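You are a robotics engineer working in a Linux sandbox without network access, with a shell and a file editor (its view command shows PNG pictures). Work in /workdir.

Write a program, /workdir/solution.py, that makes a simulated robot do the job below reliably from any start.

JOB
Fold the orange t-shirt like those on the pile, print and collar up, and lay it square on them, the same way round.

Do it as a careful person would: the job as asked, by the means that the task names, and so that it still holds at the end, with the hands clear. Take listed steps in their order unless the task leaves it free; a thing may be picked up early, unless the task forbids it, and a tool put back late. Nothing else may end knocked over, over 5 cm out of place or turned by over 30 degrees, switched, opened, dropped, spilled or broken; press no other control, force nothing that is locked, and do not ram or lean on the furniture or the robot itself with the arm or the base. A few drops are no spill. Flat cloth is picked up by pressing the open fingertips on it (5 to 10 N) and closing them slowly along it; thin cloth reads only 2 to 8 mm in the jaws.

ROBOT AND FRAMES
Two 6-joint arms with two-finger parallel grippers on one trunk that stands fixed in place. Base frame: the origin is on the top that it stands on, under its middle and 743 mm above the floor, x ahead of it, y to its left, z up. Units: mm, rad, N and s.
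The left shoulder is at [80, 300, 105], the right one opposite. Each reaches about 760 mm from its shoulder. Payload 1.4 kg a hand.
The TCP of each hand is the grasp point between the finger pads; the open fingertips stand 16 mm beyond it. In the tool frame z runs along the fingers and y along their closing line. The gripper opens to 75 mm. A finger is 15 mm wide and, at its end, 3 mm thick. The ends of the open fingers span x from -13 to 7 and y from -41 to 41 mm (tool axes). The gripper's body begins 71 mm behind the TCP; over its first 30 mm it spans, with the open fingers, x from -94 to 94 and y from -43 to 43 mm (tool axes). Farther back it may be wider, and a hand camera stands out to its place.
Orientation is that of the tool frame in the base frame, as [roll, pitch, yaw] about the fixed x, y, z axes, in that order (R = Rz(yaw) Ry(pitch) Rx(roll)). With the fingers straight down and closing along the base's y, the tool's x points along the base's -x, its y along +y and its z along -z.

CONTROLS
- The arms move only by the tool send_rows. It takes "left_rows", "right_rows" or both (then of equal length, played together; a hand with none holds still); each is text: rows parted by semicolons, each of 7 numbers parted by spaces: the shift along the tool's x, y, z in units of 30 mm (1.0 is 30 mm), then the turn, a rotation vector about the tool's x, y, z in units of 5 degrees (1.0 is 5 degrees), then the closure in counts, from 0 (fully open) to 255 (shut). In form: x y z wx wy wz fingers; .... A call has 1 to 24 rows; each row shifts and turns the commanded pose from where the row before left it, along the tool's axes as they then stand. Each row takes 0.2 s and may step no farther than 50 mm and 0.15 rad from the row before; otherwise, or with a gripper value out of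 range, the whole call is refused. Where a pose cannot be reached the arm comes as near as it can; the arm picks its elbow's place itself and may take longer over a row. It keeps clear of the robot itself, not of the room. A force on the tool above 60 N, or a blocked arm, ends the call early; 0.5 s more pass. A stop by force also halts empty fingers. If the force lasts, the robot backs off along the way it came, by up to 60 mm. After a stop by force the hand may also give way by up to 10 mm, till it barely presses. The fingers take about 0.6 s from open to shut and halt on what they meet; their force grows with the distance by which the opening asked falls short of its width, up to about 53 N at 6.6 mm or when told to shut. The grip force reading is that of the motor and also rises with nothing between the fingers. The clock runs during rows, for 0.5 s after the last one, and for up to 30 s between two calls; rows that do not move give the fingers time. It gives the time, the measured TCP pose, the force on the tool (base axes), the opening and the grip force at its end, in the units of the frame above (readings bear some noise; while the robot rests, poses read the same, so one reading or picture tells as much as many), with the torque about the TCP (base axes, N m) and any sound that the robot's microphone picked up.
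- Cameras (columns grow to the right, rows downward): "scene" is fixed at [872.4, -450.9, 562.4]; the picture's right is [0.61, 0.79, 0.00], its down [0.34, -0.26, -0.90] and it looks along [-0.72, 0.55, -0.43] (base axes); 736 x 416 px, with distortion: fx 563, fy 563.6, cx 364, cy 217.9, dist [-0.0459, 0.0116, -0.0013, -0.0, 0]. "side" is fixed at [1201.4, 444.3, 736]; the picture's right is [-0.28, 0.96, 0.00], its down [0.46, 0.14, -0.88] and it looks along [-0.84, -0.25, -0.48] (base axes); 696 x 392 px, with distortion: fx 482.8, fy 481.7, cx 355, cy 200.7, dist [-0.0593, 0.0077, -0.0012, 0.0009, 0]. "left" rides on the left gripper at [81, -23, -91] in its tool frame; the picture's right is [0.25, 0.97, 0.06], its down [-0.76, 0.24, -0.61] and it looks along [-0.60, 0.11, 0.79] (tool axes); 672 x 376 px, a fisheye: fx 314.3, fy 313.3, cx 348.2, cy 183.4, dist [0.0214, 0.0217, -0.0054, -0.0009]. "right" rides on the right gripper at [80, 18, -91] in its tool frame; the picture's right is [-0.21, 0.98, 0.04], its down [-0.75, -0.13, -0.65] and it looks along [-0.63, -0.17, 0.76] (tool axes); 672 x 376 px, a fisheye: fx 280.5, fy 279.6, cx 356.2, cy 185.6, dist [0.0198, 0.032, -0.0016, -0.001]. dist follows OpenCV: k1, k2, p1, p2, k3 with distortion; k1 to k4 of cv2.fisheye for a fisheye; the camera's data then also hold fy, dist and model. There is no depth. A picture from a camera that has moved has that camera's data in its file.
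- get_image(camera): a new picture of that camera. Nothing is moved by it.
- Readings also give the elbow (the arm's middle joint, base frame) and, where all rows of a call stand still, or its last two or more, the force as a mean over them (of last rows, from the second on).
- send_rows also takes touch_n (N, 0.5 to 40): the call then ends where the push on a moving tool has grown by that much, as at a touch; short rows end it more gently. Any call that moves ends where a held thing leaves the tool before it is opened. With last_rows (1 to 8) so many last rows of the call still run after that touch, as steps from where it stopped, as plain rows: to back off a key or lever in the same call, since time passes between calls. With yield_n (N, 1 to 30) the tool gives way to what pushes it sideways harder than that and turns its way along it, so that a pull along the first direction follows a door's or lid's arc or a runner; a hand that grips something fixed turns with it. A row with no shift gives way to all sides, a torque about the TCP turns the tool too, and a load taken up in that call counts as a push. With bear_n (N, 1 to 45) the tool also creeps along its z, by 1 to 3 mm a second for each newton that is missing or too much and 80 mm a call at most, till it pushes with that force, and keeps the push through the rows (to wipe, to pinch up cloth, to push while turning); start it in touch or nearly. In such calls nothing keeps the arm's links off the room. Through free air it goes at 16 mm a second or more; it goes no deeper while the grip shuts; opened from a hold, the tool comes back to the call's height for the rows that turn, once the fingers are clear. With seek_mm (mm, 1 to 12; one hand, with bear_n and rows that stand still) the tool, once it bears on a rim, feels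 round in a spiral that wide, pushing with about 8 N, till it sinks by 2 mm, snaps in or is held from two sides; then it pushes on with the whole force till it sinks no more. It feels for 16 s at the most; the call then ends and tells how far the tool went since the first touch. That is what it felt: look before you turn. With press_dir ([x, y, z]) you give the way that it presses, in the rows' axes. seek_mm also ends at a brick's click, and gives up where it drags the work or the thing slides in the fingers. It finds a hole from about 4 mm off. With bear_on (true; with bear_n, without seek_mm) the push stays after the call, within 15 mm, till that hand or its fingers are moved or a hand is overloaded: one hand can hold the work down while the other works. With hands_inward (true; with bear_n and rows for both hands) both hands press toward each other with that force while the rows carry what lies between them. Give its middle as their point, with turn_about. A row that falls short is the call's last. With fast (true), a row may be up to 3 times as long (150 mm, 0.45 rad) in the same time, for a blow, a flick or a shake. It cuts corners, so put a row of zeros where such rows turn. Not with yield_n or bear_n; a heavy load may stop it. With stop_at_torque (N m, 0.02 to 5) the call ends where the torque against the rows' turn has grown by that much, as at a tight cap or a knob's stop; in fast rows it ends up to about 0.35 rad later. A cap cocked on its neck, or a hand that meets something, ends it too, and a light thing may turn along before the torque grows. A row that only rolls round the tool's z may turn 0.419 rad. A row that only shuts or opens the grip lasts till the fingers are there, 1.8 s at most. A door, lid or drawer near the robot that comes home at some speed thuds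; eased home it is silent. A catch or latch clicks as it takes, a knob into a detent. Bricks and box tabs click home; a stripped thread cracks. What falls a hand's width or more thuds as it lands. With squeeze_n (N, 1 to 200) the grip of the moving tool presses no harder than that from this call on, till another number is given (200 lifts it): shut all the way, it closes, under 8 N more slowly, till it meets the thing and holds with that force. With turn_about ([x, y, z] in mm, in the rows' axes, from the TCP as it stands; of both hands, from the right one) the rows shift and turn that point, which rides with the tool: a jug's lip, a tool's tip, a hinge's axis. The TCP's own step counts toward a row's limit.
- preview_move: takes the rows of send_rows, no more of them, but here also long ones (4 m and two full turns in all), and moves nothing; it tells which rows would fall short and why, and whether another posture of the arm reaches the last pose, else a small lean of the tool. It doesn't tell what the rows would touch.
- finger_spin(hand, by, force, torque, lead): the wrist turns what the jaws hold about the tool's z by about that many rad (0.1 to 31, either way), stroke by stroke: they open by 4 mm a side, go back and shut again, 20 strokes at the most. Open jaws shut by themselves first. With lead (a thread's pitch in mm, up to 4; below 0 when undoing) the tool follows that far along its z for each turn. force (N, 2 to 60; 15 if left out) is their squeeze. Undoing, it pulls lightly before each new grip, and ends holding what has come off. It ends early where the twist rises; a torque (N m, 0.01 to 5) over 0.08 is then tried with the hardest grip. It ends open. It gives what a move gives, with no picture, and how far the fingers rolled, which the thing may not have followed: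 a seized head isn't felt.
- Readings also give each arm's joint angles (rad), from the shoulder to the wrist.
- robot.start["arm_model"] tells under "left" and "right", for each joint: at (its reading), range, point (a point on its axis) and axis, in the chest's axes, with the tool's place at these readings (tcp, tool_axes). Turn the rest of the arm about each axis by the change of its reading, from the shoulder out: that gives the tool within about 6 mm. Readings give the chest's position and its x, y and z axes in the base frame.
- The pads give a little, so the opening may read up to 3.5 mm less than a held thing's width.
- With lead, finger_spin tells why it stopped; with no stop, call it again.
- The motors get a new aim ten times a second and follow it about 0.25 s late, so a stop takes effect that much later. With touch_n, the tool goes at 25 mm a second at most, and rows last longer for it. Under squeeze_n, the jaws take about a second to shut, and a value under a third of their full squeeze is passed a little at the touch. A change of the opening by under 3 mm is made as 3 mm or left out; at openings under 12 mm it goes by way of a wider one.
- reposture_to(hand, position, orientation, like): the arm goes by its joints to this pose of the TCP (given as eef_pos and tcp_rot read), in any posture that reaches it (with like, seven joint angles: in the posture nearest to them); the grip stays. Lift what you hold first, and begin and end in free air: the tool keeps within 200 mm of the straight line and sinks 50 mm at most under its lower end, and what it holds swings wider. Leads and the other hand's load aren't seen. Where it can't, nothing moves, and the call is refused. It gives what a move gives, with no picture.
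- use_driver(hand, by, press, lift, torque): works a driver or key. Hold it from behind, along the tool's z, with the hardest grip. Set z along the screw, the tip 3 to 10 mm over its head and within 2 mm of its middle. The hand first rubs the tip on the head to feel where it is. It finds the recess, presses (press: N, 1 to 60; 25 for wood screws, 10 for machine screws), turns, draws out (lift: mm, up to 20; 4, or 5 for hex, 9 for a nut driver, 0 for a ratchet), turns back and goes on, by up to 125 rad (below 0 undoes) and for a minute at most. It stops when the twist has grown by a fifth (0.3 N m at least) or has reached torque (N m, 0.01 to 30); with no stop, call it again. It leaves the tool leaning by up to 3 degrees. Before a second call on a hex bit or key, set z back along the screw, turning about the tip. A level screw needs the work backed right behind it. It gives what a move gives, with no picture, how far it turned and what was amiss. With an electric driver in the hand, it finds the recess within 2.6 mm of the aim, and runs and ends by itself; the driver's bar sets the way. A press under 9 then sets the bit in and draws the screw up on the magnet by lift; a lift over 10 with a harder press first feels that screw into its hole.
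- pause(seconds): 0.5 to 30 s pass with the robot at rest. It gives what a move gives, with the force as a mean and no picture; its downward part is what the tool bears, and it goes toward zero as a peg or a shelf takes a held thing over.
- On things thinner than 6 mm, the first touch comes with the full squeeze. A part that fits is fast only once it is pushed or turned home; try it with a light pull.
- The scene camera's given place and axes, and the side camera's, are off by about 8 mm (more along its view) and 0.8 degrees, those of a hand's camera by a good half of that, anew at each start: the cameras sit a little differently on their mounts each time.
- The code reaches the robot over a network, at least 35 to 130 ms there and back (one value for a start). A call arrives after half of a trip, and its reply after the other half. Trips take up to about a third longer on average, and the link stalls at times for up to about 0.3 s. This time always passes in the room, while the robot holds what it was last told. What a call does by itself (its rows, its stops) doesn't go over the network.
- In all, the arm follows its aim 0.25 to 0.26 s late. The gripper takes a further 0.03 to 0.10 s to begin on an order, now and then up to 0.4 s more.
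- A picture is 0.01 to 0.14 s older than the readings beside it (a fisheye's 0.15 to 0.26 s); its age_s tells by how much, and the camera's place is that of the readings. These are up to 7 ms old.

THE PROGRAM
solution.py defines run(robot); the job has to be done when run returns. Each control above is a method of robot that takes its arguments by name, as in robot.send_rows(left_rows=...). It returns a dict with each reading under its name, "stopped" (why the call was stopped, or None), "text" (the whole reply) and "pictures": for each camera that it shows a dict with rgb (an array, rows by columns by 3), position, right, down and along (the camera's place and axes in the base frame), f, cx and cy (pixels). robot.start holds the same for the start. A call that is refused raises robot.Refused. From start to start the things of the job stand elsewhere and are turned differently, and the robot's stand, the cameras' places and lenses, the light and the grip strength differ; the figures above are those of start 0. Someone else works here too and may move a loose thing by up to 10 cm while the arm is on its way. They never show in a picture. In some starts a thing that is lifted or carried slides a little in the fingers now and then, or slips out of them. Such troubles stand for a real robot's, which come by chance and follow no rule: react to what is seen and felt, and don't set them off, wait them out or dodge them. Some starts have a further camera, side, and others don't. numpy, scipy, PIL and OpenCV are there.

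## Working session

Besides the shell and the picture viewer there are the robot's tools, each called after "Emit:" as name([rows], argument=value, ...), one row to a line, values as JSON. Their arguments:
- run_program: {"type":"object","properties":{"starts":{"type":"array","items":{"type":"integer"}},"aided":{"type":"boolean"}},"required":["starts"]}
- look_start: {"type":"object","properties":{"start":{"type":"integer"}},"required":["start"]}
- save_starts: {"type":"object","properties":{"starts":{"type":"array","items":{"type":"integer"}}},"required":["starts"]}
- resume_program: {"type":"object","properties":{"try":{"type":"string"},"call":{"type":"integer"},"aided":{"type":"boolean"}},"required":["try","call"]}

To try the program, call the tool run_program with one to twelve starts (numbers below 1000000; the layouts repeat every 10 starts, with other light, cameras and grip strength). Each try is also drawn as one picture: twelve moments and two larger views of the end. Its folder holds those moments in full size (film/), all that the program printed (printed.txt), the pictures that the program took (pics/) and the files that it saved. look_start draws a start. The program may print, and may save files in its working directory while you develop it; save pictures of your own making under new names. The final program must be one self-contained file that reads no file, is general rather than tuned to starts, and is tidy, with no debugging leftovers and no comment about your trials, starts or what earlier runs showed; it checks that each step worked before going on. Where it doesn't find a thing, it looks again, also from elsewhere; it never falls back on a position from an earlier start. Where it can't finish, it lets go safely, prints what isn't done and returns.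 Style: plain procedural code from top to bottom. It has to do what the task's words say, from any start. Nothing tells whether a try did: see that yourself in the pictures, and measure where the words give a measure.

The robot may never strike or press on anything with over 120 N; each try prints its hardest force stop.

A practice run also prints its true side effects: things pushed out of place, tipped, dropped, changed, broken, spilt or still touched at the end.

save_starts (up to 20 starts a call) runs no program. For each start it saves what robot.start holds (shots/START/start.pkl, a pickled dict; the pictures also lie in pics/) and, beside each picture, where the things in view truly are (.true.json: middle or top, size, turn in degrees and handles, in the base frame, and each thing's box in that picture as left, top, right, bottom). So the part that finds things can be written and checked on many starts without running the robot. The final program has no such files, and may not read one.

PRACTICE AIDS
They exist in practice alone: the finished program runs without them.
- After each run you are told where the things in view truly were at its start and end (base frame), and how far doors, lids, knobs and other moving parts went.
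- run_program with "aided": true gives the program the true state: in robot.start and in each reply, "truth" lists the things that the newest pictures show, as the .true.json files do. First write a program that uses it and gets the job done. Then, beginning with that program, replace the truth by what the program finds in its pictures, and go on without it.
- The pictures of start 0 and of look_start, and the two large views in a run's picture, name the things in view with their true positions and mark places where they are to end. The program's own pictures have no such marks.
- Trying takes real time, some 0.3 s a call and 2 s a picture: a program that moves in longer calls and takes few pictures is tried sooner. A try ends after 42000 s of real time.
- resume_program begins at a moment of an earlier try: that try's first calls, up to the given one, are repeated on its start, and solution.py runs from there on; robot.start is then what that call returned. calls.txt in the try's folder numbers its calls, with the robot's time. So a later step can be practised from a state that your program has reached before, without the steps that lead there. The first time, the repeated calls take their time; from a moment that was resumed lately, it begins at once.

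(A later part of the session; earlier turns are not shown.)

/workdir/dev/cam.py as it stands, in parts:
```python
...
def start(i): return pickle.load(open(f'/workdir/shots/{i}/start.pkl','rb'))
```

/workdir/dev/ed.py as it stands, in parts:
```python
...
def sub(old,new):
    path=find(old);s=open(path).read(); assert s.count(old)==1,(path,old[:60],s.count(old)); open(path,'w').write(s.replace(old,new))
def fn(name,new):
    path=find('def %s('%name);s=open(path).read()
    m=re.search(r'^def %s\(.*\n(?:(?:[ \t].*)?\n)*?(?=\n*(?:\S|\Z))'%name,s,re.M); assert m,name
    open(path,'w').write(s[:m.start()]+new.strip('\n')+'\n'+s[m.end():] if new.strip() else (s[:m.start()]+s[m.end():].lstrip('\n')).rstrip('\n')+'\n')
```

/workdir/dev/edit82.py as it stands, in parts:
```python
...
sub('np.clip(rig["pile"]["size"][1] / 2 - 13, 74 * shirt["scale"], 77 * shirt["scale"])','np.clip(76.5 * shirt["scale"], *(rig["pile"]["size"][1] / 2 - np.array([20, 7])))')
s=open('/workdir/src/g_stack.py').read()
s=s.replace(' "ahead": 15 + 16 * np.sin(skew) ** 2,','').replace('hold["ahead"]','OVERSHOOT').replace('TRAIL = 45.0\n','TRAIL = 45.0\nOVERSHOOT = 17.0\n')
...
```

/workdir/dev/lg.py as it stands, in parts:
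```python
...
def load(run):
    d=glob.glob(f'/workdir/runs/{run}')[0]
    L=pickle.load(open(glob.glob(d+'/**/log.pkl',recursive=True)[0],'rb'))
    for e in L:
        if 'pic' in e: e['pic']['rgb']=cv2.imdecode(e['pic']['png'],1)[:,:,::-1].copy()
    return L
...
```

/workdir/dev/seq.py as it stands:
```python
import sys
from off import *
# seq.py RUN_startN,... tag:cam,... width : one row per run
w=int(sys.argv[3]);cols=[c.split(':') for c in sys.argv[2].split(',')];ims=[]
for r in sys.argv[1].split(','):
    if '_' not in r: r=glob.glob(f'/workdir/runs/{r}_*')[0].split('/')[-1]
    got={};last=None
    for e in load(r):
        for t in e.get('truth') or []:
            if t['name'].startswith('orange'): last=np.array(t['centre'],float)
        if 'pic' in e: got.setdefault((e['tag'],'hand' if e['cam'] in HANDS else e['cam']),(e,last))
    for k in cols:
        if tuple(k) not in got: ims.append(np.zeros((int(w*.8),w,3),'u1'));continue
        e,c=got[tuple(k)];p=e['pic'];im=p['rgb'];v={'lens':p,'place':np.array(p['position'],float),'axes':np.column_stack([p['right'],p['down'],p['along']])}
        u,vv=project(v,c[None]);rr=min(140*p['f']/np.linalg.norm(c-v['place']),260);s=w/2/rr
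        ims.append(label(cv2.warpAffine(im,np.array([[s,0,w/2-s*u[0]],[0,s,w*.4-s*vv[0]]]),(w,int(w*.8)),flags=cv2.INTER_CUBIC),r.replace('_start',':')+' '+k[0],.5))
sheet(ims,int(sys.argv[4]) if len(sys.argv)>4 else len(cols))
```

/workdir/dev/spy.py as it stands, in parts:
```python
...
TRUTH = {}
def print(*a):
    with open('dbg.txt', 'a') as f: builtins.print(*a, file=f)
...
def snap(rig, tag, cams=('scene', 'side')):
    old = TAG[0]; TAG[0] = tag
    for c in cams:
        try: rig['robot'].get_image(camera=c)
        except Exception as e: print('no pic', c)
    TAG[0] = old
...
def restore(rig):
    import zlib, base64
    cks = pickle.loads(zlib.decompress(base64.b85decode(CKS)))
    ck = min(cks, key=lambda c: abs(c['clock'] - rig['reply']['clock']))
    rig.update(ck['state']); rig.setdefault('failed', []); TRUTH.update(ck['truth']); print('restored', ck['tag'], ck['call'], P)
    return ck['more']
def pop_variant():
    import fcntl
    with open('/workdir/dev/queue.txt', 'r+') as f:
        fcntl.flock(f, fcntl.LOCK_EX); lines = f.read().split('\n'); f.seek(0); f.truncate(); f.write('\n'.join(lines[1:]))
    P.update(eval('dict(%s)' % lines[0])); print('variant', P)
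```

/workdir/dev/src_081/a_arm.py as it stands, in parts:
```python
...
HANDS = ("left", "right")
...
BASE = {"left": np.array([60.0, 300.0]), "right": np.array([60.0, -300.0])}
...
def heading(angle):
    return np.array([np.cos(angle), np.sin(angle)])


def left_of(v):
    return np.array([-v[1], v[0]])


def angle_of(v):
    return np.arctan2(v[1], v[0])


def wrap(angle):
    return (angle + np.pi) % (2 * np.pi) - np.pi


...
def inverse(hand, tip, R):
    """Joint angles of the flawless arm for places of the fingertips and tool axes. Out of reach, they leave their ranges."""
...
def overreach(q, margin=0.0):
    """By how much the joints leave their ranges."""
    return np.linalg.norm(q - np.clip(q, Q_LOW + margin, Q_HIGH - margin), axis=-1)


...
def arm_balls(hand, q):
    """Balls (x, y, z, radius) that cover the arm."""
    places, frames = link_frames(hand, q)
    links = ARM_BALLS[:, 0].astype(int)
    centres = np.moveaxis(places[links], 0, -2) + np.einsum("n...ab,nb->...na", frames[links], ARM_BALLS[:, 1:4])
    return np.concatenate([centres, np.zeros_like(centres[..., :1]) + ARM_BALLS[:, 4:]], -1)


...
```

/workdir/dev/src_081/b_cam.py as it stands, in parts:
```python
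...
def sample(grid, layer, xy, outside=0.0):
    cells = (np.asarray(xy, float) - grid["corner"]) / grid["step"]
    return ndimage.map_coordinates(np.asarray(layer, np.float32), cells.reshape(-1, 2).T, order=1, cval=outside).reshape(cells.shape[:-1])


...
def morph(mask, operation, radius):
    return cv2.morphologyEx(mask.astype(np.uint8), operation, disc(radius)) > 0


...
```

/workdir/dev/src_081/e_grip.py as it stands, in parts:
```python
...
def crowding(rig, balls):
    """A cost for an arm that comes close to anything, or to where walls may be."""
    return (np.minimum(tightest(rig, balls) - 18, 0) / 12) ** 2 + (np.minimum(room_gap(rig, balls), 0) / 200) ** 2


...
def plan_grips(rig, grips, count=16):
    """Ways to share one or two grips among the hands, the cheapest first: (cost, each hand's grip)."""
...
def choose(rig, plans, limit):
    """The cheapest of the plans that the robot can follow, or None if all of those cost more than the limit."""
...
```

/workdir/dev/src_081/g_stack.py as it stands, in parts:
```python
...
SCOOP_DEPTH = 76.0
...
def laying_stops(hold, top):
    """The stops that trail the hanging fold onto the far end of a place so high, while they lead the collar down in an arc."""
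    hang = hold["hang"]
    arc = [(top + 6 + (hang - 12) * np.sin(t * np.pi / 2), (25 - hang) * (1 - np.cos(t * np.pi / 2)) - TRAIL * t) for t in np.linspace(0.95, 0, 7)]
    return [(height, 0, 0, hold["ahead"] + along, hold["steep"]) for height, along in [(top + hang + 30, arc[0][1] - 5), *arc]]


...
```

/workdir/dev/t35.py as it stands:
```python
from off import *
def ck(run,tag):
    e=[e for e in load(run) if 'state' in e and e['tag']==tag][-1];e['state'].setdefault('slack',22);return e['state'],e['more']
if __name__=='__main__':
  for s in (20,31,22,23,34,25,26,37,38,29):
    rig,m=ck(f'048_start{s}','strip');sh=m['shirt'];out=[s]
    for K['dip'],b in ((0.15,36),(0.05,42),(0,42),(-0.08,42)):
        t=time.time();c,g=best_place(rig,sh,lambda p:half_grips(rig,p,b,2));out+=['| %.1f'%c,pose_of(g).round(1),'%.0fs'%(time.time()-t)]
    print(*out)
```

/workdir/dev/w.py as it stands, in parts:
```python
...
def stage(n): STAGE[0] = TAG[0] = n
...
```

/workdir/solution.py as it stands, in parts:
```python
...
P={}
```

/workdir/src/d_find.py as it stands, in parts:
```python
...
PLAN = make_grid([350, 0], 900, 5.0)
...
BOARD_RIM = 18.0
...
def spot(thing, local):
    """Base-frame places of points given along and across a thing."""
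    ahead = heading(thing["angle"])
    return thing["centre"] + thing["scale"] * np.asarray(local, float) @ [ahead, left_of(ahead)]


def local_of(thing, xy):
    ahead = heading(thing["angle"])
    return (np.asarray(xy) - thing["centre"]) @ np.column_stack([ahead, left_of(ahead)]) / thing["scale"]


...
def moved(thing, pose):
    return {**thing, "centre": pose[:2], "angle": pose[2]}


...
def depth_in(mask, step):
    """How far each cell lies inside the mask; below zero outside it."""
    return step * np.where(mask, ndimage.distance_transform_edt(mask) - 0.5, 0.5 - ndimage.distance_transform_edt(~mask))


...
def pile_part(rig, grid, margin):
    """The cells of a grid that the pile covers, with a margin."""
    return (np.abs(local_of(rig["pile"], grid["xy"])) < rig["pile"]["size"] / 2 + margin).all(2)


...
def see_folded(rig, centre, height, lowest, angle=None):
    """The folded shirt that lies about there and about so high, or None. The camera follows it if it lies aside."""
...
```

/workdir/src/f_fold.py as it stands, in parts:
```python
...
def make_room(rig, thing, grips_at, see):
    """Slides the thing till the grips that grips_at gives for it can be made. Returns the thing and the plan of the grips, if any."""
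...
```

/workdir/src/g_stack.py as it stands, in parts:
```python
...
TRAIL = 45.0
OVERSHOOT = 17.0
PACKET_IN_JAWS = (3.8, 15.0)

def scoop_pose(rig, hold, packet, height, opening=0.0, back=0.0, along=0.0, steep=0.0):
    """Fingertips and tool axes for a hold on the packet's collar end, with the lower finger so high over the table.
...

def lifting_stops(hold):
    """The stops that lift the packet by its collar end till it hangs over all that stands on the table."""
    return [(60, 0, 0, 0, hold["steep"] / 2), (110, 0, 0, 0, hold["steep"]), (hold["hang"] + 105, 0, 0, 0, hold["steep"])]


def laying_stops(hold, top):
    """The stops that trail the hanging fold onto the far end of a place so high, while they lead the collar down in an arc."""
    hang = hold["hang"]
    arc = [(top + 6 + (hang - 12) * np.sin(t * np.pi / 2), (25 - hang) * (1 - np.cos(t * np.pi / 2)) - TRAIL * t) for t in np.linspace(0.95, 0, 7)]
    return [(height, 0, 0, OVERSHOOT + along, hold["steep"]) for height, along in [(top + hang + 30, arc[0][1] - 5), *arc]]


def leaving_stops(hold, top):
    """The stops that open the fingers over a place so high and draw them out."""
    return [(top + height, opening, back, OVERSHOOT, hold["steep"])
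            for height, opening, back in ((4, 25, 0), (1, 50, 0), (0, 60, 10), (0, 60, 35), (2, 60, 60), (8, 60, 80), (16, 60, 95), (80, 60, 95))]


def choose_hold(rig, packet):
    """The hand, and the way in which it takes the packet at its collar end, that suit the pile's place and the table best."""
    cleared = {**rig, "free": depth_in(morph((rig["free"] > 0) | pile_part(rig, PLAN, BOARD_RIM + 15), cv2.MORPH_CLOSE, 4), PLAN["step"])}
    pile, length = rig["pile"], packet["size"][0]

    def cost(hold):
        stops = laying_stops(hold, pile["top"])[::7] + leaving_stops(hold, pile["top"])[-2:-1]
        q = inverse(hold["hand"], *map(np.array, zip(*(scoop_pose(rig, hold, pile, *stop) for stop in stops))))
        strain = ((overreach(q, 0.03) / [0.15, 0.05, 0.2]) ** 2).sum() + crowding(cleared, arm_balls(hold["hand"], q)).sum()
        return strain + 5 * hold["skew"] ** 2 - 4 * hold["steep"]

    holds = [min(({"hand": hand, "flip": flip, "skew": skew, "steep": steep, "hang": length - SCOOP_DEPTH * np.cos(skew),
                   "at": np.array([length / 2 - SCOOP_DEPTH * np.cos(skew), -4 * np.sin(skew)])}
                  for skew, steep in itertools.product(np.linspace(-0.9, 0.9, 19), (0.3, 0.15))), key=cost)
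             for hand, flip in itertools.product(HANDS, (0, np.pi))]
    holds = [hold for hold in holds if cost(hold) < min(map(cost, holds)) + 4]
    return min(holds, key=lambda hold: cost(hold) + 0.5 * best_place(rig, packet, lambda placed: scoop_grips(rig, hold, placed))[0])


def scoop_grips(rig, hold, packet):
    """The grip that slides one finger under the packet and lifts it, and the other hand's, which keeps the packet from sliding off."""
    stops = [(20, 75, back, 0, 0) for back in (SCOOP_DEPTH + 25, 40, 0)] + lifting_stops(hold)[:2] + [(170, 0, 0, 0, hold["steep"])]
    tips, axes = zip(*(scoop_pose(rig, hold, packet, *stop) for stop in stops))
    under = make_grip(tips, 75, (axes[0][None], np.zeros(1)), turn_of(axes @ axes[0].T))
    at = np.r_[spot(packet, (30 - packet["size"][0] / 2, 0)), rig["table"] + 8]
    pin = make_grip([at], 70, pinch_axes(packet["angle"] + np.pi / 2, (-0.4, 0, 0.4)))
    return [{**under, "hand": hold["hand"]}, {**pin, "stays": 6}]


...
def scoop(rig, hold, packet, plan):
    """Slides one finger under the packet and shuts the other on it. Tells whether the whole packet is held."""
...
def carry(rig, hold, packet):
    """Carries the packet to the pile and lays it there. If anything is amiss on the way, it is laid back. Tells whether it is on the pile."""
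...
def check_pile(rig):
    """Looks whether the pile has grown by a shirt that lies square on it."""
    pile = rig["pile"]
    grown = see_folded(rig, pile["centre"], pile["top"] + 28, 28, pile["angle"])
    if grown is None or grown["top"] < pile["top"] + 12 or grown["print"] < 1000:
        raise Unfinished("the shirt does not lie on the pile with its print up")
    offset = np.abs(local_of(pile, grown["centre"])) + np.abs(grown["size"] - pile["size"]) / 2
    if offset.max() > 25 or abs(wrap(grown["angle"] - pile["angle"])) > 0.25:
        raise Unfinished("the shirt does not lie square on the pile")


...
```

```bash
cd /workdir/dev; cat > t59.py <<'EOF'
from t35 import *
rng=np.random.default_rng(0)
def world(rig,a,t):
    F={'centre':np.array(t,float),'angle':a,'scale':1};r=dict(rig);src=local_of(F,PLAN['xy'])
    r['free']=sample(PLAN,rig['free'],src,-50);r['clear']=sample(PLAN,rig['clear'],src,50)
    n=rig['room'][:,:2]@np.array([heading(a),left_of(heading(a))]);r['room']=np.c_[n,rig['room'][:,2]-n@t]
    r['pile']=moved(rig['pile'],np.r_[spot(F,rig['pile']['centre']),rig['pile']['angle']+a]);return r
def best(rig,skews=np.linspace(-0.9,0.9,19)):
    cleared = {**rig, "free": depth_in(morph((rig["free"] > 0) | pile_part(rig, PLAN, BOARD_RIM + 15), cv2.MORPH_CLOSE, 4), PLAN["step"])};pile=rig['pile'];length=192;out=[]
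    for hand,flip,skew,steep in itertools.product(HANDS,(0,np.pi),skews,(0.3,0.15)):
        hold={"hand": hand, "flip": flip, "skew": skew, "steep": steep, "hang": length - SCOOP_DEPTH * np.cos(skew),"at": np.array([length / 2 - SCOOP_DEPTH * np.cos(skew), -4 * np.sin(skew)])}
        stops = laying_stops(hold, pile["top"])[::7] + leaving_stops(hold, pile["top"])[-2:-1]
        q = inverse(hand, *map(np.array, zip(*(scoop_pose(rig, hold, pile, *stop) for stop in stops))))
        a,b=((overreach(q, 0.03) / [0.15, 0.05, 0.2]) ** 2).sum(), crowding(cleared, arm_balls(hand, q)).sum()
        out.append((a+b+5*skew**2-4*steep,hand,flip,skew,steep,a,b))
    return min(out)
if __name__=='__main__':
  for s,own in zip(range(70,80),(72,83,103,109,117,95,93,86,112,89)):
    rig,m=ck(f'081_start{s}','scoop');row=[]
    for da in (-15,0,15):
        for h in (68,94,120):
            r=world(rig,np.radians(da),np.zeros(2));r['pile']['angle']+=np.radians(h-own);b=best(r);row.append('%s%4.1f %2d/%-2d'%(b[1][0],b[3],min(b[5],99),min(b[6],99)))
    print(s,' | '.join(row))
EOF
python t59.py
```

```text
70 l 0.8  0/2  | l 0.5  6/0  | r 0.8  3/0  | l 0.7  0/1  | l 0.4  0/0  | l 0.0  0/0  | l 0.4  0/0  | l 0.2  0/0  | l 0.0  0/0 
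71 l 0.1  0/0  | l 0.1  0/0  | l 0.0  0/0  | l 0.1  0/0  | l 0.0  0/0  | l-0.1  0/0  | l 0.1  0/0  | l 0.1  0/0  | l-0.1  0/0 
72 l 0.8  0/0  | l 0.3  0/0  | l 0.0  0/0  | l 0.3  0/0  | l 0.2  0/0  | l 0.0  0/0  | l 0.1  0/0  | l 0.2  0/0  | l 0.0  0/0 
73 l 0.6  0/0  | l 0.2  0/0  | l 0.0  0/0  | l 0.4  0/0  | l 0.2  0/0  | l 0.0  0/0  | l 0.2  0/0  | l 0.0  0/0  | l 0.0  0/0 
74 l 0.9 87/3  | r 0.7  0/3  | r 0.6  0/0  | l 0.8 10/3  | r 0.9  0/2  | r 0.6  0/0  | l 0.9  0/2  | l 0.4  1/0  | r 0.7  2/0 
75 l 0.2  0/0  | l 0.3  0/0  | l 0.0  0/0  | l-0.1  0/0  | l 0.0  0/1  | l 0.2  0/0  | l-0.1  0/0  | l 0.0  0/1  | l 0.5  0/0 
76 r 0.9  1/4  | r 0.5  0/2  | r 0.4  0/0  | r 0.9 99/0  | r 0.7  0/2  | r 0.5  0/0  | r 0.9 99/0  | r 0.9 18/0  | r 0.7  0/0 
77 r 0.9  1/9  | r 0.5  0/3  | r 0.4  0/0  | l 0.9 31/0  | r 0.6  0/3  | r 0.4  0/0  | l 0.8  3/1  | r 0.9  0/3  | r 0.5  0/0 
78 l 0.6  0/0  | l 0.3  0/0  | l 0.0  0/0  | l 0.3  0/0  | l 0.1  0/0  | l 0.0  0/0  | l 0.2  0/0  | l 0.0  0/0  | l 0.0  0/0 
79 l 0.6  0/0  | l 0.3  0/0  | l 0.0  0/0  | l 0.3  0/0  | l 0.1  0/0  | l 0.0  0/0  | l 0.2  0/0  | l 0.0  0/0  | l 0.0  0/0 
```

```bash
cd /workdir/dev; cat R.sh; sh R.sh 070 071 072 073 074 075 076 077 078 079 080; cat e20.py; python - <<'EOF'
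from t59 import *
for s,own,da,h in ((74,117,-15,68),(76,93,0,68),(76,93,0,80),(76,93,15,68),(76,93,15,94),(77,86,0,68),(77,86,-15,68)):
    rig,m=ck(f'081_start{s}','scoop');r=world(rig,np.radians(da),np.zeros(2));r['pile']['angle']+=np.radians(h-own);b=best(r,np.arange(0.7,1.9,0.1));print(s,da,h,b[1],np.round(b[2:],1))
EOF
```

```text
for r in "$@"; do for d in /workdir/runs/${r}_*; do echo "$(basename $d) $(grep -m1 ^variant $d/dbg.txt | sed "s/'//g;s/variant//;s/steps: 1, //;s/thick: 2, //")  w $(grep -A1 -E '== (scooped|above)' $d/dbg.txt | grep -o ' w .*' | tr -d '\nw') top $(grep -m1 '^ *scooped' $d/dbg.txt | sed 's/.*scooped \[(\[[^]]*\], //;s/).*//')"; grep -E 'TRUE|NOTE|Error|Not done' $d/dbg.txt | cut -c6-170; done; done
070_start54  {hold: (right, 0, 0.7, 0.15)}  w   6.7  6.7 top 46.0
laid | mean -19 -8 | neck 81 -5 | corners -102 -73, 77 -78, 72 79, -104 41 | turn 5 | z 20 62 open 0.25 | pile 670 -139 37 48
071_start54  {hold: (right, 0, 0.7, 0.15), tip: 0.3, pat: [1, 4]}  w   7.0  6.7 top 46.0
laid | mean -17 -11 | neck 81 -5 | corners -98 -84, 79 -82, 72 79, -105 41 | turn 6 | z 17 54 open 0.26 | pile 670 -139 37 48
laid1 | mean -18 -10 | neck 80 -3 | corners -98 -86, 79 -82, 70 81, -107 43 | turn 7 | z 14 35 open 0.26 | pile 670 -139 37 48
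laid4 | mean -20 -9 | neck 78 -2 | corners -101 -81, 75 -85, 67 81, -109 46 | turn 5 | z 11 34 open 0.26 | pile 670 -139 36 49
072_start54  {hold: (right, 0, 0.9, 0.5), tip: 0.5}  w   5.8  5.4 top 46.0
laid | mean -17 -12 | neck 85 5 | corners -90 -99, 104 -35, 62 82, -114 38 | turn 16 | z 17 49 open 0.26 | pile 662 -138 37 48
073_start54  {hold: (right, 0, 0.9, 0.2), tip: 0.0}  w   74.6 top 28.0
074_start54  {hold: (right, 0, 0.7, 0.3), tip: 0.0, depth: 62}  w   74.9 top 28.0
075_start54  {hold: (right, 0, 0.7, 0.15), tip: -0.35, thick: 2}  w   7.0  6.7 top 46.0
laid | mean -16 -10 | neck 81 -9 | corners -99 -87, 81 -83, 74 75, -101 51 | turn 4 | z 15 45 open 0.26 | pile 670 -139 37 48
076_start54  {hold: (right, 0, 0.7, 0.3), tip: 0.0, depth: 60, thick: 2}  w   3.5  3.2 top 43.0
laid | mean -25 -13 | neck 85 0 | corners -89 -110, 99 -37, 65 79, -123 52 | turn 15 | z 14 41 open 0.31 | pile 665 -137 37 48
077_start54  {hold: (right, 0, 0, 0.3), tip: 0.3, u: 20, depth: 70, drag: 25, ahead: 10}  w   8.0  7.7 top 41.0
laid | mean 2 -21 | neck 95 1 | corners -67 -113, 106 -82, 80 73, -76 58 | turn 8 | z 16 46 open 0.27 | pile 671 -139 37 48
078_start54  {hold: (right, 0, 0.7, 0.3), tip: -0.35, thick: 2}  w   7.0  7.0 top 45.0
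laid | mean -19 -8 | neck 78 -10 | corners -105 -77, 82 -67, 77 76, -92 49 | turn 6 | z 18 53 open 0.25 | pile 670 -139 37 48
079_start54  {hold: (right, 0, 0.7, 0.3), tip: -0.75, depth: 80, retreat: 10}  w   6.4  6.1 top 46.0
laid | mean -25 -12 | neck 74 -13 | corners -108 -86, 93 -50, 68 70, -114 47 | turn 9 | z 17 44 open 0.26 | pile 670 -139 37 49
080_start54  {hold: (right, 0, 0.7, 0.15), tip: 0.15, pinopen: 0, film: [scene]}  w   6.7  6.7 top 44.0
laid | mean -23 -12 | neck 75 -10 | corners -104 -88, 95 -51, 69 74, -111 52 | turn 9 | z 16 39 open 0.26 | pile 670 -138 37 48

def lay_film(rig, hold, place, top):
    if P.get('film'):
        say(rig, 'above', [hold['hand']]); snap(rig, 'above', ['scene', 'side'])
        for k, stop in enumerate(scoop_way(rig, hold, place, laying_stops(hold, top))):
            follow(rig, {hold['hand']: [stop]}, 0.5); snap(rig, 's%d' % k, P['film'])
        return follow(rig, {hold["hand"]: scoop_way(rig, hold, place, leaving_stops(hold, top))}, 0.7)
    return plain_lay(rig, hold, place, top)
plain_lay, lay = lay, lay_film
def main(rig):
    pop_variant(); K.update(P); RIG.append(rig); P['steps'] = 1
    packet = restore(rig)['packet']
    pile = rig['pile']
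    if 'u' in P:
        packet, rig['pile'] = ({**t, 'angle': t['angle'] + np.pi / 2, 'size': t['size'][::-1]} for t in (packet, pile))
    hand, flip, skew, steep = P['hold']; length = packet['size'][0]
    hold = {"hand": hand, "flip": flip, "skew": skew, "steep": steep, "hang": length - K["depth"] * np.cos(skew),
            "at": np.array([length / 2 - K["depth"] * np.cos(skew), -K['aside'] * np.sin(skew) - P.get('u', 0)]), }
    plan = plan_grips(rig, scoop_grips(rig, hold, packet))[0][1]
    if scoop(rig, hold, packet, plan):
        n = [0]
        def seen(r, *a, **k):
            n[0] += 1
            if n[0] == 2: say(rig, 'lifted', [hand]); snap(rig, 'lifted', [hand, 'scene', 'side'])
        hook('follow', after=seen)
        if carry(rig, hold, packet):
            rig['pile'] = pile; stage('laid'); see_folded(rig, rig['pile']['centre'], rig['pile']['top'] + 28, 28, rig['pile']['angle']); true_state('laid'); snap(rig, 'laid', ['side', 'scene'])
            for force in P.get('pat', []):
                pat_test(rig, force, [(-75, -3)]); glance(rig, 'laid%d' % force)
74 -15 68 right [0.  1.1 0.3 6.7 2.2]
76 0 68 right [3.1 1.7 0.2 0.1 0.4]
76 0 80 right [0.  1.  0.3 0.  5.7]
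76 15 68 right [3.1 1.7 0.2 0.1 0.4]
76 15 94 right [0.  1.  0.3 0.4 2.3]
77 0 68 right [ 0.   1.1  0.3  0.7 10.2]
77 -15 68 right [0.  0.9 0.3 1.8 9.2]
```

```bash
cd /workdir/dev; cat > t60.py <<'EOF'
from t59 import *
for s,own,da,h,hand in ((74,117,-15,68,'right'),(74,117,-15,68,'left'),(76,93,0,68,'right'),(76,93,0,80,'right'),(77,86,0,68,'right'),(77,86,0,68,'left')):
    rig,m=ck(f'081_start{s}','scoop');rig=world(rig,np.radians(da),np.zeros(2));rig['pile']['angle']+=np.radians(h-own)
    cleared = {**rig, "free": depth_in(morph((rig["free"] > 0) | pile_part(rig, PLAN, BOARD_RIM + 15), cv2.MORPH_CLOSE, 4), PLAN["step"])}
    pile, length = rig["pile"], 192
    print(s,da,h,hand,'natural skew %.2f dist %d'%(wrap(angle_of(BASE[hand]-pile['centre'])-pile['angle']),np.linalg.norm(BASE[hand]-pile['centre'])))
    for steep in (0.15,0.3,0.5,0.7,0.9,1.1):
        row=[]
        for skew in np.arange(-0.1,1.8,0.2):
          c=[]
          for flip in (0,np.pi):
            hold={"hand": hand, "flip": flip, "skew": skew, "steep": steep, "hang": length - max(76 * np.cos(skew),50),"at": np.array([length / 2 - max(76 * np.cos(skew),50), -4 * np.sin(skew)])}
            stops = laying_stops(hold, pile["top"])[::7] + leaving_stops(hold, pile["top"])[-2:-1]
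            q = inverse(hold["hand"], *map(np.array, zip(*(scoop_pose(rig, hold, pile, *stop) for stop in stops))))
            c.append(np.minimum([((overreach(q, 0.03) / [0.15, 0.05, 0.2]) ** 2).sum(), crowding(cleared, arm_balls(hold["hand"], q)).sum()],99))
          row.append('%3d/%-3d'%tuple(min(c,key=sum)))
        print('  %.2f'%steep,*row)
print('      ',*['%4.1f   '%v for v in np.arange(-0.1,1.8,0.2)])
EOF
python t60.py; sed -n 14,40p ../src/a_arm.py; grep -n -A8 "^def overreach" ../src/a_arm.py
```

```text
74 -15 68 right natural skew 2.13 dist 546
  0.15  99/0    99/0    99/0    99/0    99/0    99/0     5/5     0/12    6/0     0/0  
  0.30  99/0    99/0    99/0    99/0    99/0    99/0     0/9     0/7     0/5     1/0  
  0.50  99/0    99/0    99/0    99/0    99/0    46/0     0/3     0/4     0/1     0/2  
  0.70  99/0    99/0    99/0    99/0    99/0     6/0     0/0     0/0     0/0     0/2  
  0.90  99/0    99/0    99/0    99/0    30/0     0/0     0/0     0/0     0/1     0/19 
  1.10  99/0    99/0    99/0    55/0     0/0     0/0     0/0     0/0     0/11    0/58 
74 -15 68 left natural skew 1.30 dist 814
  0.15  99/0    99/0    99/0    99/0    99/0    87/3    69/0    79/0    67/0    70/0  
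  0.30  99/0    99/0    99/0    99/0    99/0    99/0    84/0    89/0    76/0    75/0  
  0.50  99/0    99/0    99/0    99/0    99/0    99/0    99/0    99/0    89/0    81/0  
  0.70  99/0    99/0    99/0    99/0    99/0    99/0    99/0    99/0    99/0    86/0  
  0.90  99/0    99/0    99/0    99/0    99/0    99/0    99/0    99/0    99/0    90/0  
  1.10  99/0    99/0    99/0    99/0    99/0    99/0    99/0    99/0    99/0    94/9  
76 0 68 right natural skew 2.13 dist 563
  0.15  99/0    99/0    99/0    99/0    99/0    99/0    20/0     0/10    5/0     0/0  
  0.30  99/0    99/0    99/0    99/0    99/0    99/0     6/0     0/3     0/4     1/0  
  0.50  99/0    99/0    99/0    99/0    99/0    85/0     0/1     0/0     0/0     0/0  
  0.70  99/0    99/0    99/0    99/0    99/0    25/0     0/0     0/0     0/0     0/1  
  0.90  99/0    99/0    99/0    99/0    66/0     0/0     0/0     0/0     0/0     0/16 
  1.10  99/0    99/0    99/0    99/0     9/0     0/0     0/0     0/0     0/8     0/50 
76 0 80 right natural skew 1.92 dist 563
  0.15  99/0    99/0    99/0    99/0    99/0    13/0     0/9     0/8     0/0     0/0  
  0.30  99/0    99/0    99/0    99/0    99/0     4/0     0/2     0/3     0/2     0/0  
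  0.50  99/0    99/0    99/0    99/0    73/0     0/0     0/0     0/0     0/0     0/0  
  0.70  99/0    99/0    99/0    99/0    29/0     0/0     0/0     0/0     0/0     0/1  
  0.90  99/0    99/0    99/0    99/0     5/0     0/0     0/0     0/0     0/0     0/16 
  1.10  99/0    99/0    99/0    44/0     1/0     0/0     0/0     0/0     0/8     0/50 
77 0 68 right natural skew 2.15 dist 526
  0.15  99/0    99/0    99/0    99/0    99/0    99/0     1/11    0/12    0/7     0/0  
  0.30  99/0    99/0    99/0    99/0    99/0    78/0     0/9     0/5     0/6     0/0  
  0.50  99/0    99/0    99/0    99/0    99/0    21/0     0/3     0/2     0/1     0/0  
  0.70  99/0    99/0    99/0    99/0    58/0     0/0     0/0     0/0     0/0     0/2  
  0.90  99/0    99/0    99/0    88/0     6/0     0/0     0/0     0/0     0/2     0/22 
  1.10  99/0    99/0    99/0    16/0     0/0     0/0     0/0     0/0     0/13    0/64 
77 0 68 left natural skew 1.29 dist 789
  0.15  99/0    99/0    99/0    99/0    60/2    30/0    26/0    31/0    25/7    28/0  
  0.30  99/0    99/0    99/0    99/0    99/0    45/0    33/0    38/0    29/1    31/0  
  0.50  99/0    99/0    99/0    99/0    99/0    85/0    50/0    46/0    36/0    34/0  
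  0.70  99/0    99/0    99/0    99/0    99/0    99/0    90/0    70/0    44/0    36/0  
  0.90  99/0    99/0    99/0    99/0    99/0    99/0    99/0    89/0    50/0    38/0  
  1.10  99/0    99/0    99/0    99/0    99/0    99/0    99/0    99/0    56/0    40/11 
       -0.1     0.1     0.3     0.5     0.7     0.9     1.1     1.3     1.5     1.7   

HANDS = ("left", "right")
OTHER = {"left": "right", "right": "left"}
UP = np.array([0.0, 0.0, 1.0])

# The arms: each joint's place in the link before it, its axis, and the range that is used.
BASE = {"left": np.array([60.0, 300.0]), "right": np.array([60.0, -300.0])}
LINKS = np.array([[0, 0, 104.9], [20, 0, 0], [0, 0, 264], [-60.07, 0, 244.94], [0, 0, 74.1], [0, 0, 0]], float)
AXES = np.eye(3)[[2, 1, 1, 1, 0, 2]]
TCP = np.array([44.0, 0.0, 166.2])
TIP = np.array([-2.0, 0.0, 16.0])
Q_LOW = np.array([-2.3, -0.25, 0.45, -1.45, -1.35, -2.0])
Q_HIGH = np.array([2.3, 1.9, 2.85, 1.49, 1.35, 2.0])
STIFFNESS = np.array([80.0, 80.0, 80.0, 10.0, 10.0, 10.0]) * 1000
LINK_WEIGHTS = np.array([12.0, 9.0, 15.0])


class Unfinished(Exception):
    """The job cannot go on; the message tells why."""


# ---------------------------------------------------------------- geometry and kinematics

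def unit(v):
    return np.asarray(v, float) / (np.linalg.norm(v) + 1e-12)


114:def overreach(q, margin=0.0):
115-    """By how much the joints leave their ranges."""
116-    return np.linalg.norm(q - np.clip(q, Q_LOW + margin, Q_HIGH - margin), axis=-1)
117-
118-
119-def nearest_possible(hand, tip, q):
120-    """Joint angles near these, but within their ranges, that put the fingertips about there."""
121-    for _ in range(5):
122-        outward = np.maximum(Q_LOW[2] - q[..., 2:3], 0) * [0, 0, 0, 1.35, 0, 0]
```

```bash
cd /workdir/dev; cat > t61.py <<'EOF'
from t59 import *
st=pickle.load(open('/workdir/shots/0/start.pkl','rb'));print([j['range'] for j in st['arm_model']['right']['joints']] if 'joints' in st['arm_model']['right'] else st['arm_model']['right'])
for s,own,da,h,hand in ((76,93,0,68,'right'),):
    rig,m=ck(f'081_start{s}','scoop');rig=world(rig,np.radians(da),np.zeros(2));rig['pile']['angle']+=np.radians(h-own)
    pile, length = rig["pile"], 192
    for skew,steep,flip in ((0.8,0.3,0),(0.8,0.3,np.pi),(0.8,0.7,0),(0.8,0.7,np.pi),(1.1,0.3,0)):
            hold={"hand": hand, "flip": flip, "skew": skew, "steep": steep, "hang": length - max(76 * np.cos(skew),50),"at": np.array([length / 2 - max(76 * np.cos(skew),50), -4 * np.sin(skew)])}
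            stops = [laying_stops(hold, pile["top"])[k] for k in (0,1,4,7)] + leaving_stops(hold, pile["top"])[2::2]
            q = inverse(hold["hand"], *map(np.array, zip(*(scoop_pose(rig, hold, pile, *stop) for stop in stops))));print(skew,steep,flip);print(q.T[1:])
EOF
python t61.py; sed -n 100,160p ../src/a_arm.py
```

```text
{'at': [0.00785, 0.45937, 0.0, 1.29346, 1.41319, 1.56242, 0.00314], 'range': [[-2.58309, 3.01942], [-1.53589, 2.05949], [0.0, 0.0], [0.03491, 3.05433], [-1.53589, 1.53589], [0.03491, 3.10669], [-2.05949, 2.05949]], 'point': [[60.0, -300.0, -40.9], [80.0, -299.8, 0.0], [80.0, -299.8, 0.0], [197.1, -298.9, 236.7], [448.9, -296.9, 251.3], [486.5, -296.7, 176.3], [446.2, -296.7, 142.0]], 'axis': [[0.0, 0.0, 1.0], [-0.0078, 1.0, 0.0], [0.0, 0.0, 0.0], [-0.0078, 1.0, 0.0], [-0.0078, 1.0, 0.0], [-0.9997, -0.0078, 0.0246], [-0.0246, 0.0081, -0.9997]], 'slides': [False, False, False, False, False, False, False], 'tcp': [399.0, -295.8, 12.1], 'tool_axes': [[-0.9997, -0.0046, 0.0246], [-0.0044, 1.0, 0.0082], [-0.0246, 0.0081, -0.9997]]}
0.8 0.3 0
[[ 0.91  0.97  1.1   1.25  1.22  1.23  1.21]
 [ 0.17  0.29 -0.2  -0.37 -0.34 -0.48 -0.61]
 [ 1.45  1.4   1.48  1.42  1.44  1.57  1.68]
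 [ 1.01  1.01  1.04  1.04  1.04  1.04  1.03]
 [-0.13 -0.12  0.12  0.23  0.21  0.37  0.48]]
0.8 0.3 3.141592653589793
[[ 0.53  0.53  1.03  1.26  1.22  1.22  1.21]
 [ 1.12  1.26  0.54  0.31  0.34  0.18  0.03]
 [ 1.15  1.02  1.48  1.45  1.47  1.62  1.74]
 [ 1.    1.01  1.04  1.04  1.04  1.03  1.02]
 [ 2.99  3.   -3.   -2.88 -2.89 -2.71 -2.59]]
0.8 0.7 0
[[ 0.81  0.87  1.    1.17  1.14  1.14  1.12]
 [ 0.3   0.45  0.1   0.04  0.12  0.04 -0.07]
 [ 1.37  1.31  1.3   1.19  1.2   1.28  1.36]
 [ 0.69  0.69  0.76  0.78  0.77  0.8   0.81]
 [-0.05 -0.04  0.14  0.22  0.19  0.31  0.4 ]]
0.8 0.7 3.141592653589793
[[ 0.38  0.38  0.7   0.95  0.87  0.93  1.01]
 [ 1.27  1.41  1.06  0.96  1.07  0.94  0.74]
 [ 0.97  0.84  1.    0.92  0.88  1.04  1.24]
 [ 0.69  0.69  0.76  0.79  0.78  0.81  0.82]
 [ 3.09  3.1  -2.98 -2.89 -2.92 -2.78 -2.68]]
1.1 0.3 0
[[ 0.54  0.54  0.98  1.26  1.22  1.21  1.18]
 [ 1.13  1.26  0.66  0.37  0.39  0.36  0.28]
 [ 0.69  0.56  0.88  0.89  0.91  1.06  1.2 ]
 [ 0.9   0.91  1.    1.03  1.03  1.07  1.09]
 [-0.61 -0.6  -0.41 -0.32 -0.33 -0.17 -0.05]]
    x, y, z = np.moveaxis(tip - R @ (TCP + TIP) - [*BASE[hand], LINKS[0, 2]], -1, 0)
    bearing = np.arctan2(y, x)
    local = turn(-UP * bearing[..., None]) @ R
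    pitch = np.arctan2(local[..., 0, 2], local[..., 2, 2]) % (2 * np.pi)
    upper, fore = LINKS[2, 2], np.hypot(LINKS[3, 0], LINKS[3, 2])
    a, b = np.hypot(x, y) - LINKS[1, 0] - LINKS[4, 2] * np.sin(pitch), z - LINKS[4, 2] * np.cos(pitch)
    span = np.clip(np.hypot(a, b), 136.0, 513.3)
    bend = np.arccos((span ** 2 - upper ** 2 - fore ** 2) / (2 * upper * fore))
    shoulder = np.arctan2(a, b) - np.arctan2(fore * np.sin(bend), upper + fore * np.cos(bend))
    elbow = bend - np.arctan2(LINKS[3, 0], LINKS[3, 2])
    return np.stack([bearing, shoulder, elbow + (span - np.hypot(a, b)) / 120, pitch - shoulder - elbow,
                     -np.arcsin(np.clip(local[..., 1, 2], -1, 1)), np.arctan2(local[..., 1, 0], local[..., 1, 1])], -1)


def overreach(q, margin=0.0):
    """By how much the joints leave their ranges."""
    return np.linalg.norm(q - np.clip(q, Q_LOW + margin, Q_HIGH - margin), axis=-1)


def nearest_possible(hand, tip, q):
    """Joint angles near these, but within their ranges, that put the fingertips about there."""
    for _ in range(5):
        outward = np.maximum(Q_LOW[2] - q[..., 2:3], 0) * [0, 0, 0, 1.35, 0, 0]
        q = inverse(hand, tip, forward(hand, np.clip(q, Q_LOW, Q_HIGH) - outward)[1])
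    return np.clip(q, Q_LOW, Q_HIGH)


def tip_pose(rig, hand, q):
    """Where the fingertips and the tool's axes truly are at these motor angles."""
    p, R = forward(hand, q, rig["flaws"][hand])
    return p + R @ TIP, R


def joints_for(rig, hand, tip, R, guess=None, level=0.0):
    """Motor angles that truly put the fingertips there, with the tool as near to R as the arm allows.

    level weighs how strictly the slope of the closing line is kept.
    """
    q = np.clip(inverse(hand, tip, R) if guess is None else guess, Q_LOW, Q_HIGH)
    for _ in range(25):
        places, frames = link_frames(hand, q, rig["flaws"][hand])
        here, axes = places[5] + frames[5] @ (TCP + TIP), np.einsum("jab,jb->ja", frames, AXES)
        miss = np.r_[tip - here, 15 * turn_of(R @ frames[5].T), level * (R[2, 1] - frames[5][2, 1])]
        slopes = np.c_[np.cross(axes, here - places), 15 * axes, level * np.cross(axes, frames[5][:, 1])[:, 2]].T
        step, free = np.zeros(6), np.ones(6, bool)
        while free.any():
            part = slopes[:, free]
            step[free] = np.linalg.solve(part.T @ part + 30 * np.eye(free.sum()), part.T @ (miss - slopes[:, ~free] @ step[~free]))
            beyond = np.maximum(Q_LOW - q - step, q + step - Q_HIGH) * free
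            if beyond.max() <= 1e-9:
                break
            j = beyond.argmax()
            step[j], free[j] = np.clip(q[j] + step[j], Q_LOW[j], Q_HIGH[j]) - q[j], False
        q = q + step * min(1.0, 0.3 / (np.abs(step).max() + 1e-12))
        if np.abs(step).max() < 1e-3:
            break
    return q


# Balls that cover an arm, from its foot to the fingertips: link, place in it, radius.
ARM_BALLS = np.array([[link, x, side * y, z, radius] for link, x, y, z, radius in (
```

```bash
cd /workdir/dev; cat > edit83.py <<'EOF'
from ed import *
fn('leaving_stops','''
def leaving_stops(hold, top):
    """The stops that open the fingers over a place so high and draw them out; steep fingers are drawn out upward."""
    return [(top + height + (opening / 4 + back) * max(hold["steep"] - 0.3, 0), opening, back, OVERSHOOT, hold["steep"])
            for height, opening, back in ((4, 25, 0), (1, 50, 0), (0, 60, 10), (0, 60, 35), (2, 60, 60), (8, 60, 80), (16, 60, 95), (80, 60, 95))]
''')
sub('''def choose_hold(rig, packet):''','''def make_hold(packet, hand, flip, skew, steep):
    """A hold on the packet's collar end, with the fingers skew to the packet's length, and tipped forward by steep once it is lifted."""
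    inward = SCOOP_DEPTH * np.cos(skew)
    return {"hand": hand, "flip": flip, "skew": skew, "steep": steep, "hang": packet["size"][0] - inward,
            "at": np.array([packet["size"][0] / 2 - inward, -4 * np.sin(skew)])}


def choose_hold(rig, packet):''')
s=open('/workdir/src/g_stack.py').read();a=s.index('    holds = [min(({');b=s.index('    holds = [hold for')
s=s[:a]+'''    holds = [min((make_hold(packet, hand, flip, *slant) for slant in itertools.product(np.linspace(-0.9, 0.9, 19), (0.3, 0.15))), key=cost)
             for hand, flip in itertools.product(HANDS, (0, np.pi))]
'''+s[b:]
s=s.replace('pile, length = rig["pile"], packet["size"][0]','pile = rig["pile"]')
open('/workdir/src/g_stack.py','w').write(s)
fn('lifting_stops','''
def lifting_stops(hold):
    """The stops that lift the packet by its collar end till it hangs over all that stands on the table."""
    steep = min(hold["steep"], 0.3)
    return [(60, 0, 0, 0, steep / 2), (110, 0, 0, 0, steep), (hold["hang"] + 105, 0, 0, 0, steep)]
''')
sub('''+ lifting_stops(hold)[:2] + [(170, 0, 0, 0, hold["steep"])]''','''+ lifting_stops({**hold, "hang": 65})''')
EOF
python edit83.py; cat > e23.py <<'EOF'

def true_state(rig):
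    def quad(P, t):
        c = local_of(P, np.array(t['corners'])[:, :2]); m = c.mean(0); return c[np.argsort(np.arctan2(*(c - m).T[::-1]))]
    a = np.radians(TRUTH['shirt board']['yaw'] + 90); a += np.pi * (abs(wrap(a - rig['pile']['angle'])) > 2); p = TRUTH['folded club t-shirt']; o = TRUTH['orange club t-shirt']
    F = {'centre': np.array(p['centre'][:2]), 'angle': a, 'scale': 1}; q = quad(F, o); f = lambda x: ' '.join('%d' % round(v) for v in np.ravel(x))
    print('TRUE mean', f(local_of(F, o['centre'][:2])), '| neck', f(local_of(F, o['neck'][:2])), '| corners', ', '.join(map(f, q)), '| turn', f(np.degrees(angle_of(q[1] + q[2] - q[0] - q[3]))), '| z', f([o['centre'][2] - p['top_z'], o['top_z'] - p['top_z']]), '| hem', f(local_of(F, np.array(o['own_corners'])[:2, :2])), '| pile', f(p['centre']))
def main(rig):
    packet = restore(rig)['packet']; pop_variant(); globals().update({k: v for k, v in P.items() if k.isupper()}); P['steps'] = 1
    hold = {**make_hold(packet, *P['hold']), **P.get('more', {})}
    plan = choose(rig, plan_grips(rig, scoop_grips(rig, hold, packet)), 12)
    if not plan: packet, plan = make_room(rig, packet, lambda placed: scoop_grips(rig, hold, placed), see_packet)
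    if scoop(rig, hold, packet, plan) and carry(rig, hold, packet):
        stage('laid'); see_folded(rig, rig['pile']['centre'], rig['pile']['top'] + 28, 28, rig['pile']['angle']); true_state(rig); snap(rig, 'laid', ['side', 'scene'])
EOF
grep -h "CHECKPOINT scoop" ../runs/081_start{74,76,77,86}/dbg.txt; printf "hold=('right',0,0.8,0.9)\nhold=('right',0,1.1,0.4)\n" > queue.txt; python mk.py w e23 ck=081_start77:scoop
```

```text
CHECKPOINT scoop 371
CHECKPOINT scoop 443
CHECKPOINT scoop 437
CHECKPOINT scoop 320
CHECKPOINT scoop 510
```

Emit:
resume_program(try="081_start77", call=320, aided=true)

```text
start 77: the program ran to its end; ended at 461 s after 38 calls; force stops 0; side effects: none; picture: runs/083_start77/film.png
truly, at the start (base frame, mm): orange club t-shirt middle [320.0, -131.0, -6.0], its own corners (two of the hem, then the upper outer ends) [[463.0, -337.0, 1.0], [166.0, -333.0, -7.0], [92.0, -26.0, -6.0], [551.0, -35.0, -5.0]], the middle of its top edge [323.0, 49.0, -7.0], 100% lying open; folded club t-shirt middle [581.0, -291.0, 32.0]; folded club t-shirt middle [578.0, -287.0, 13.0]; shirt board middle [580.0, -287.0, -3.0], turned -14.0 degrees; shirt basket middle [711.0, -37.0, 24.0], turned -10.0 degrees
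truly, at the end (base frame, mm): orange club t-shirt middle [583.0, -286.0, 56.0], its own corners (two of the hem, then the upper outer ends) [[582.0, -202.0, 54.0], [621.0, -203.0, 63.0], [618.0, -274.0, 49.0], [629.0, -283.0, 60.0]], the middle of its top edge [599.0, -194.0, 50.0], 25% lying open; folded club t-shirt middle [581.0, -290.0, 31.0]; folded club t-shirt middle [579.0, -287.0, 13.0]; shirt board middle [580.0, -287.0, -3.0], turned -14.0 degrees; shirt basket middle [711.0, -37.0, 24.0], turned -10.0 degrees
```

Emit:
resume_program(try="081_start77", call=320, aided=true)

```text
start 77: the program ran to its end; ended at 435 s after 16 calls; force stops 0; side effects: none; picture: runs/084_start77/film.png
truly, at the start (base frame, mm): orange club t-shirt middle [320.0, -131.0, -6.0], its own corners (two of the hem, then the upper outer ends) [[463.0, -337.0, 1.0], [166.0, -333.0, -7.0], [92.0, -26.0, -6.0], [551.0, -35.0, -5.0]], the middle of its top edge [323.0, 49.0, -7.0], 100% lying open; folded club t-shirt middle [581.0, -291.0, 32.0]; folded club t-shirt middle [578.0, -287.0, 13.0]; shirt board middle [580.0, -287.0, -3.0], turned -14.0 degrees; shirt basket middle [711.0, -37.0, 24.0], turned -10.0 degrees
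truly, at the end (base frame, mm): orange club t-shirt middle [365.0, 160.0, 4.0], its own corners (two of the hem, then the upper outer ends) [[291.0, 124.0, 6.0], [279.0, 155.0, 2.0], [347.0, 185.0, 0.0], [348.0, 195.0, 6.0]], the middle of its top edge [272.0, 132.0, -1.0], 26% lying open
```

```bash
cd /workdir/dev; sh R.sh 083 084; python seq.py 083,084 above:scene,above:side,laid:side,laid:hand 450
```

```text
083_start77  {hold: (right, 0, 0.8, 0.9)}  w   5.0  4.7 top 40.0
mean 4 -1 | neck 98 6 | corners -71 -83, 102 -64, 90 73, -87 74 | turn 3 | z 13 35 | hem 86 20 94 -18 | pile 581 -290 31
084_start77  {hold: (right, 0, 1.1, 0.4)}  w   75.0 top 27.0
```

View /workdir/v/a.jpg

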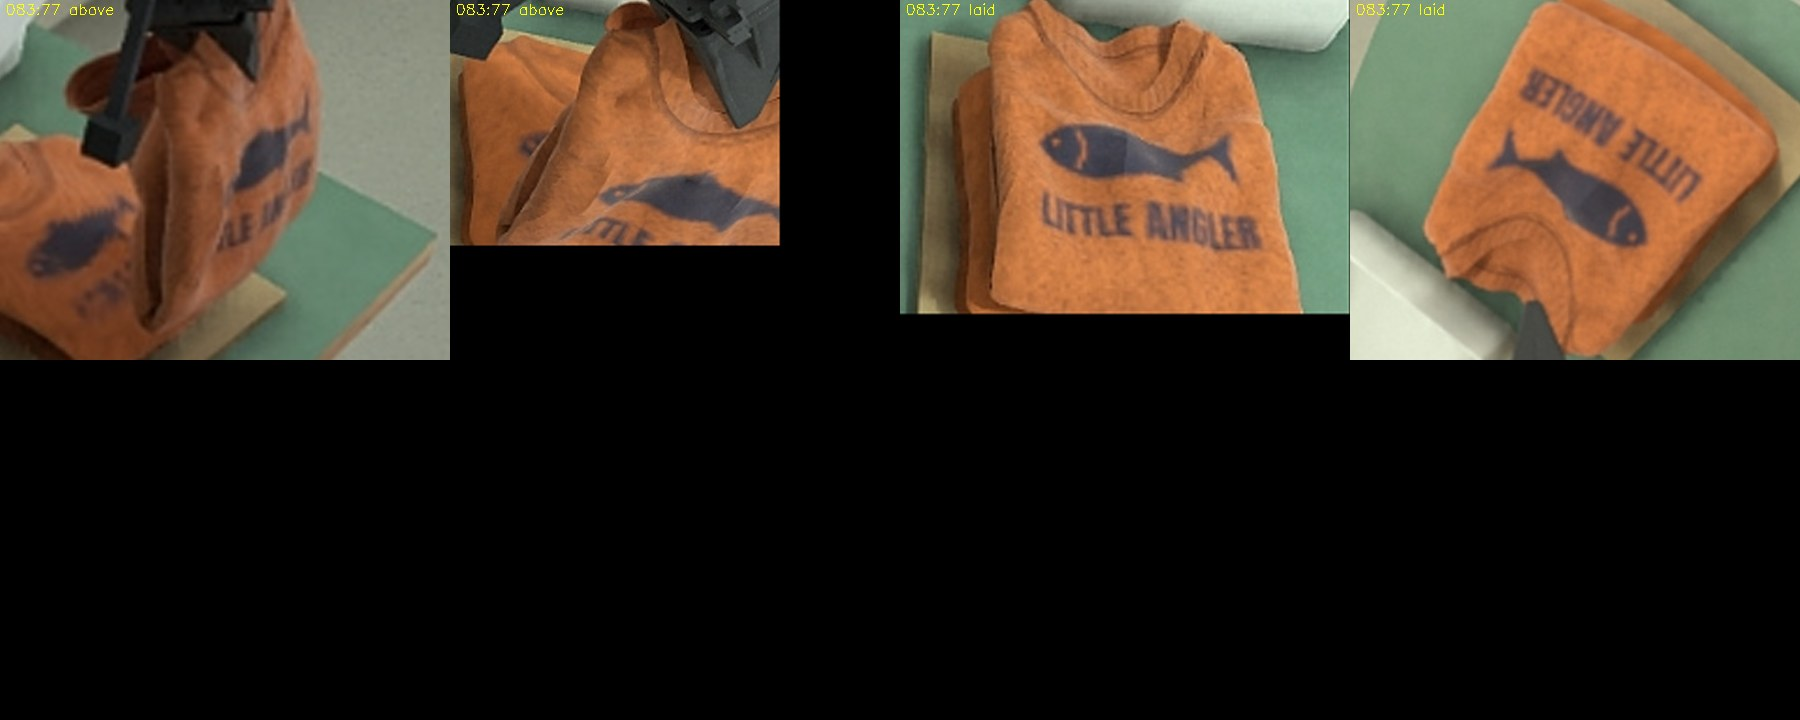

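```bash
cd /workdir/dev; cat > edit84.py <<'EOF'
from ed import *
s=open('/workdir/src/g_stack.py').read()
s=s.replace('OVERSHOOT = 17.0\n','').replace('OVERSHOOT','hold["ahead"]').replace('"hang": packet["size"][0] - inward,\n','"hang": packet["size"][0] - inward, "ahead": min(21 - 14 * steep, 17),\n')
open('/workdir/src/g_stack.py','w').write(s)
EOF
python edit84.py; printf "hold=('right',0,0.7,1.15)\nhold=('right',0,0.5,0.7)\n" > queue.txt; python mk.py w e23 ck=081_start77:scoop
```

```text
(no output)
```

Emit:
resume_program(try="081_start77", call=320, aided=true)

```text
start 77: the program ran to its end; ended at 462 s after 38 calls; force stops 0; side effects: none; picture: runs/085_start77/film.png
truly, at the start (base frame, mm): orange club t-shirt middle [320.0, -131.0, -6.0], its own corners (two of the hem, then the upper outer ends) [[463.0, -337.0, 1.0], [166.0, -333.0, -7.0], [92.0, -26.0, -6.0], [551.0, -35.0, -5.0]], the middle of its top edge [323.0, 49.0, -7.0], 100% lying open; folded club t-shirt middle [581.0, -291.0, 32.0]; folded club t-shirt middle [578.0, -287.0, 13.0]; shirt board middle [580.0, -287.0, -3.0], turned -14.0 degrees; shirt basket middle [711.0, -37.0, 24.0], turned -10.0 degrees
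truly, at the end (base frame, mm): orange club t-shirt middle [580.0, -287.0, 55.0], its own corners (two of the hem, then the upper outer ends) [[577.0, -206.0, 67.0], [610.0, -209.0, 68.0], [613.0, -277.0, 48.0], [622.0, -290.0, 56.0]], the middle of its top edge [591.0, -197.0, 78.0], 24% lying open; folded club t-shirt middle [581.0, -290.0, 32.0]; folded club t-shirt middle [579.0, -287.0, 13.0]; shirt board middle [580.0, -287.0, -3.0], turned -14.0 degrees; shirt basket middle [711.0, -37.0, 24.0], turned -10.0 degrees
```

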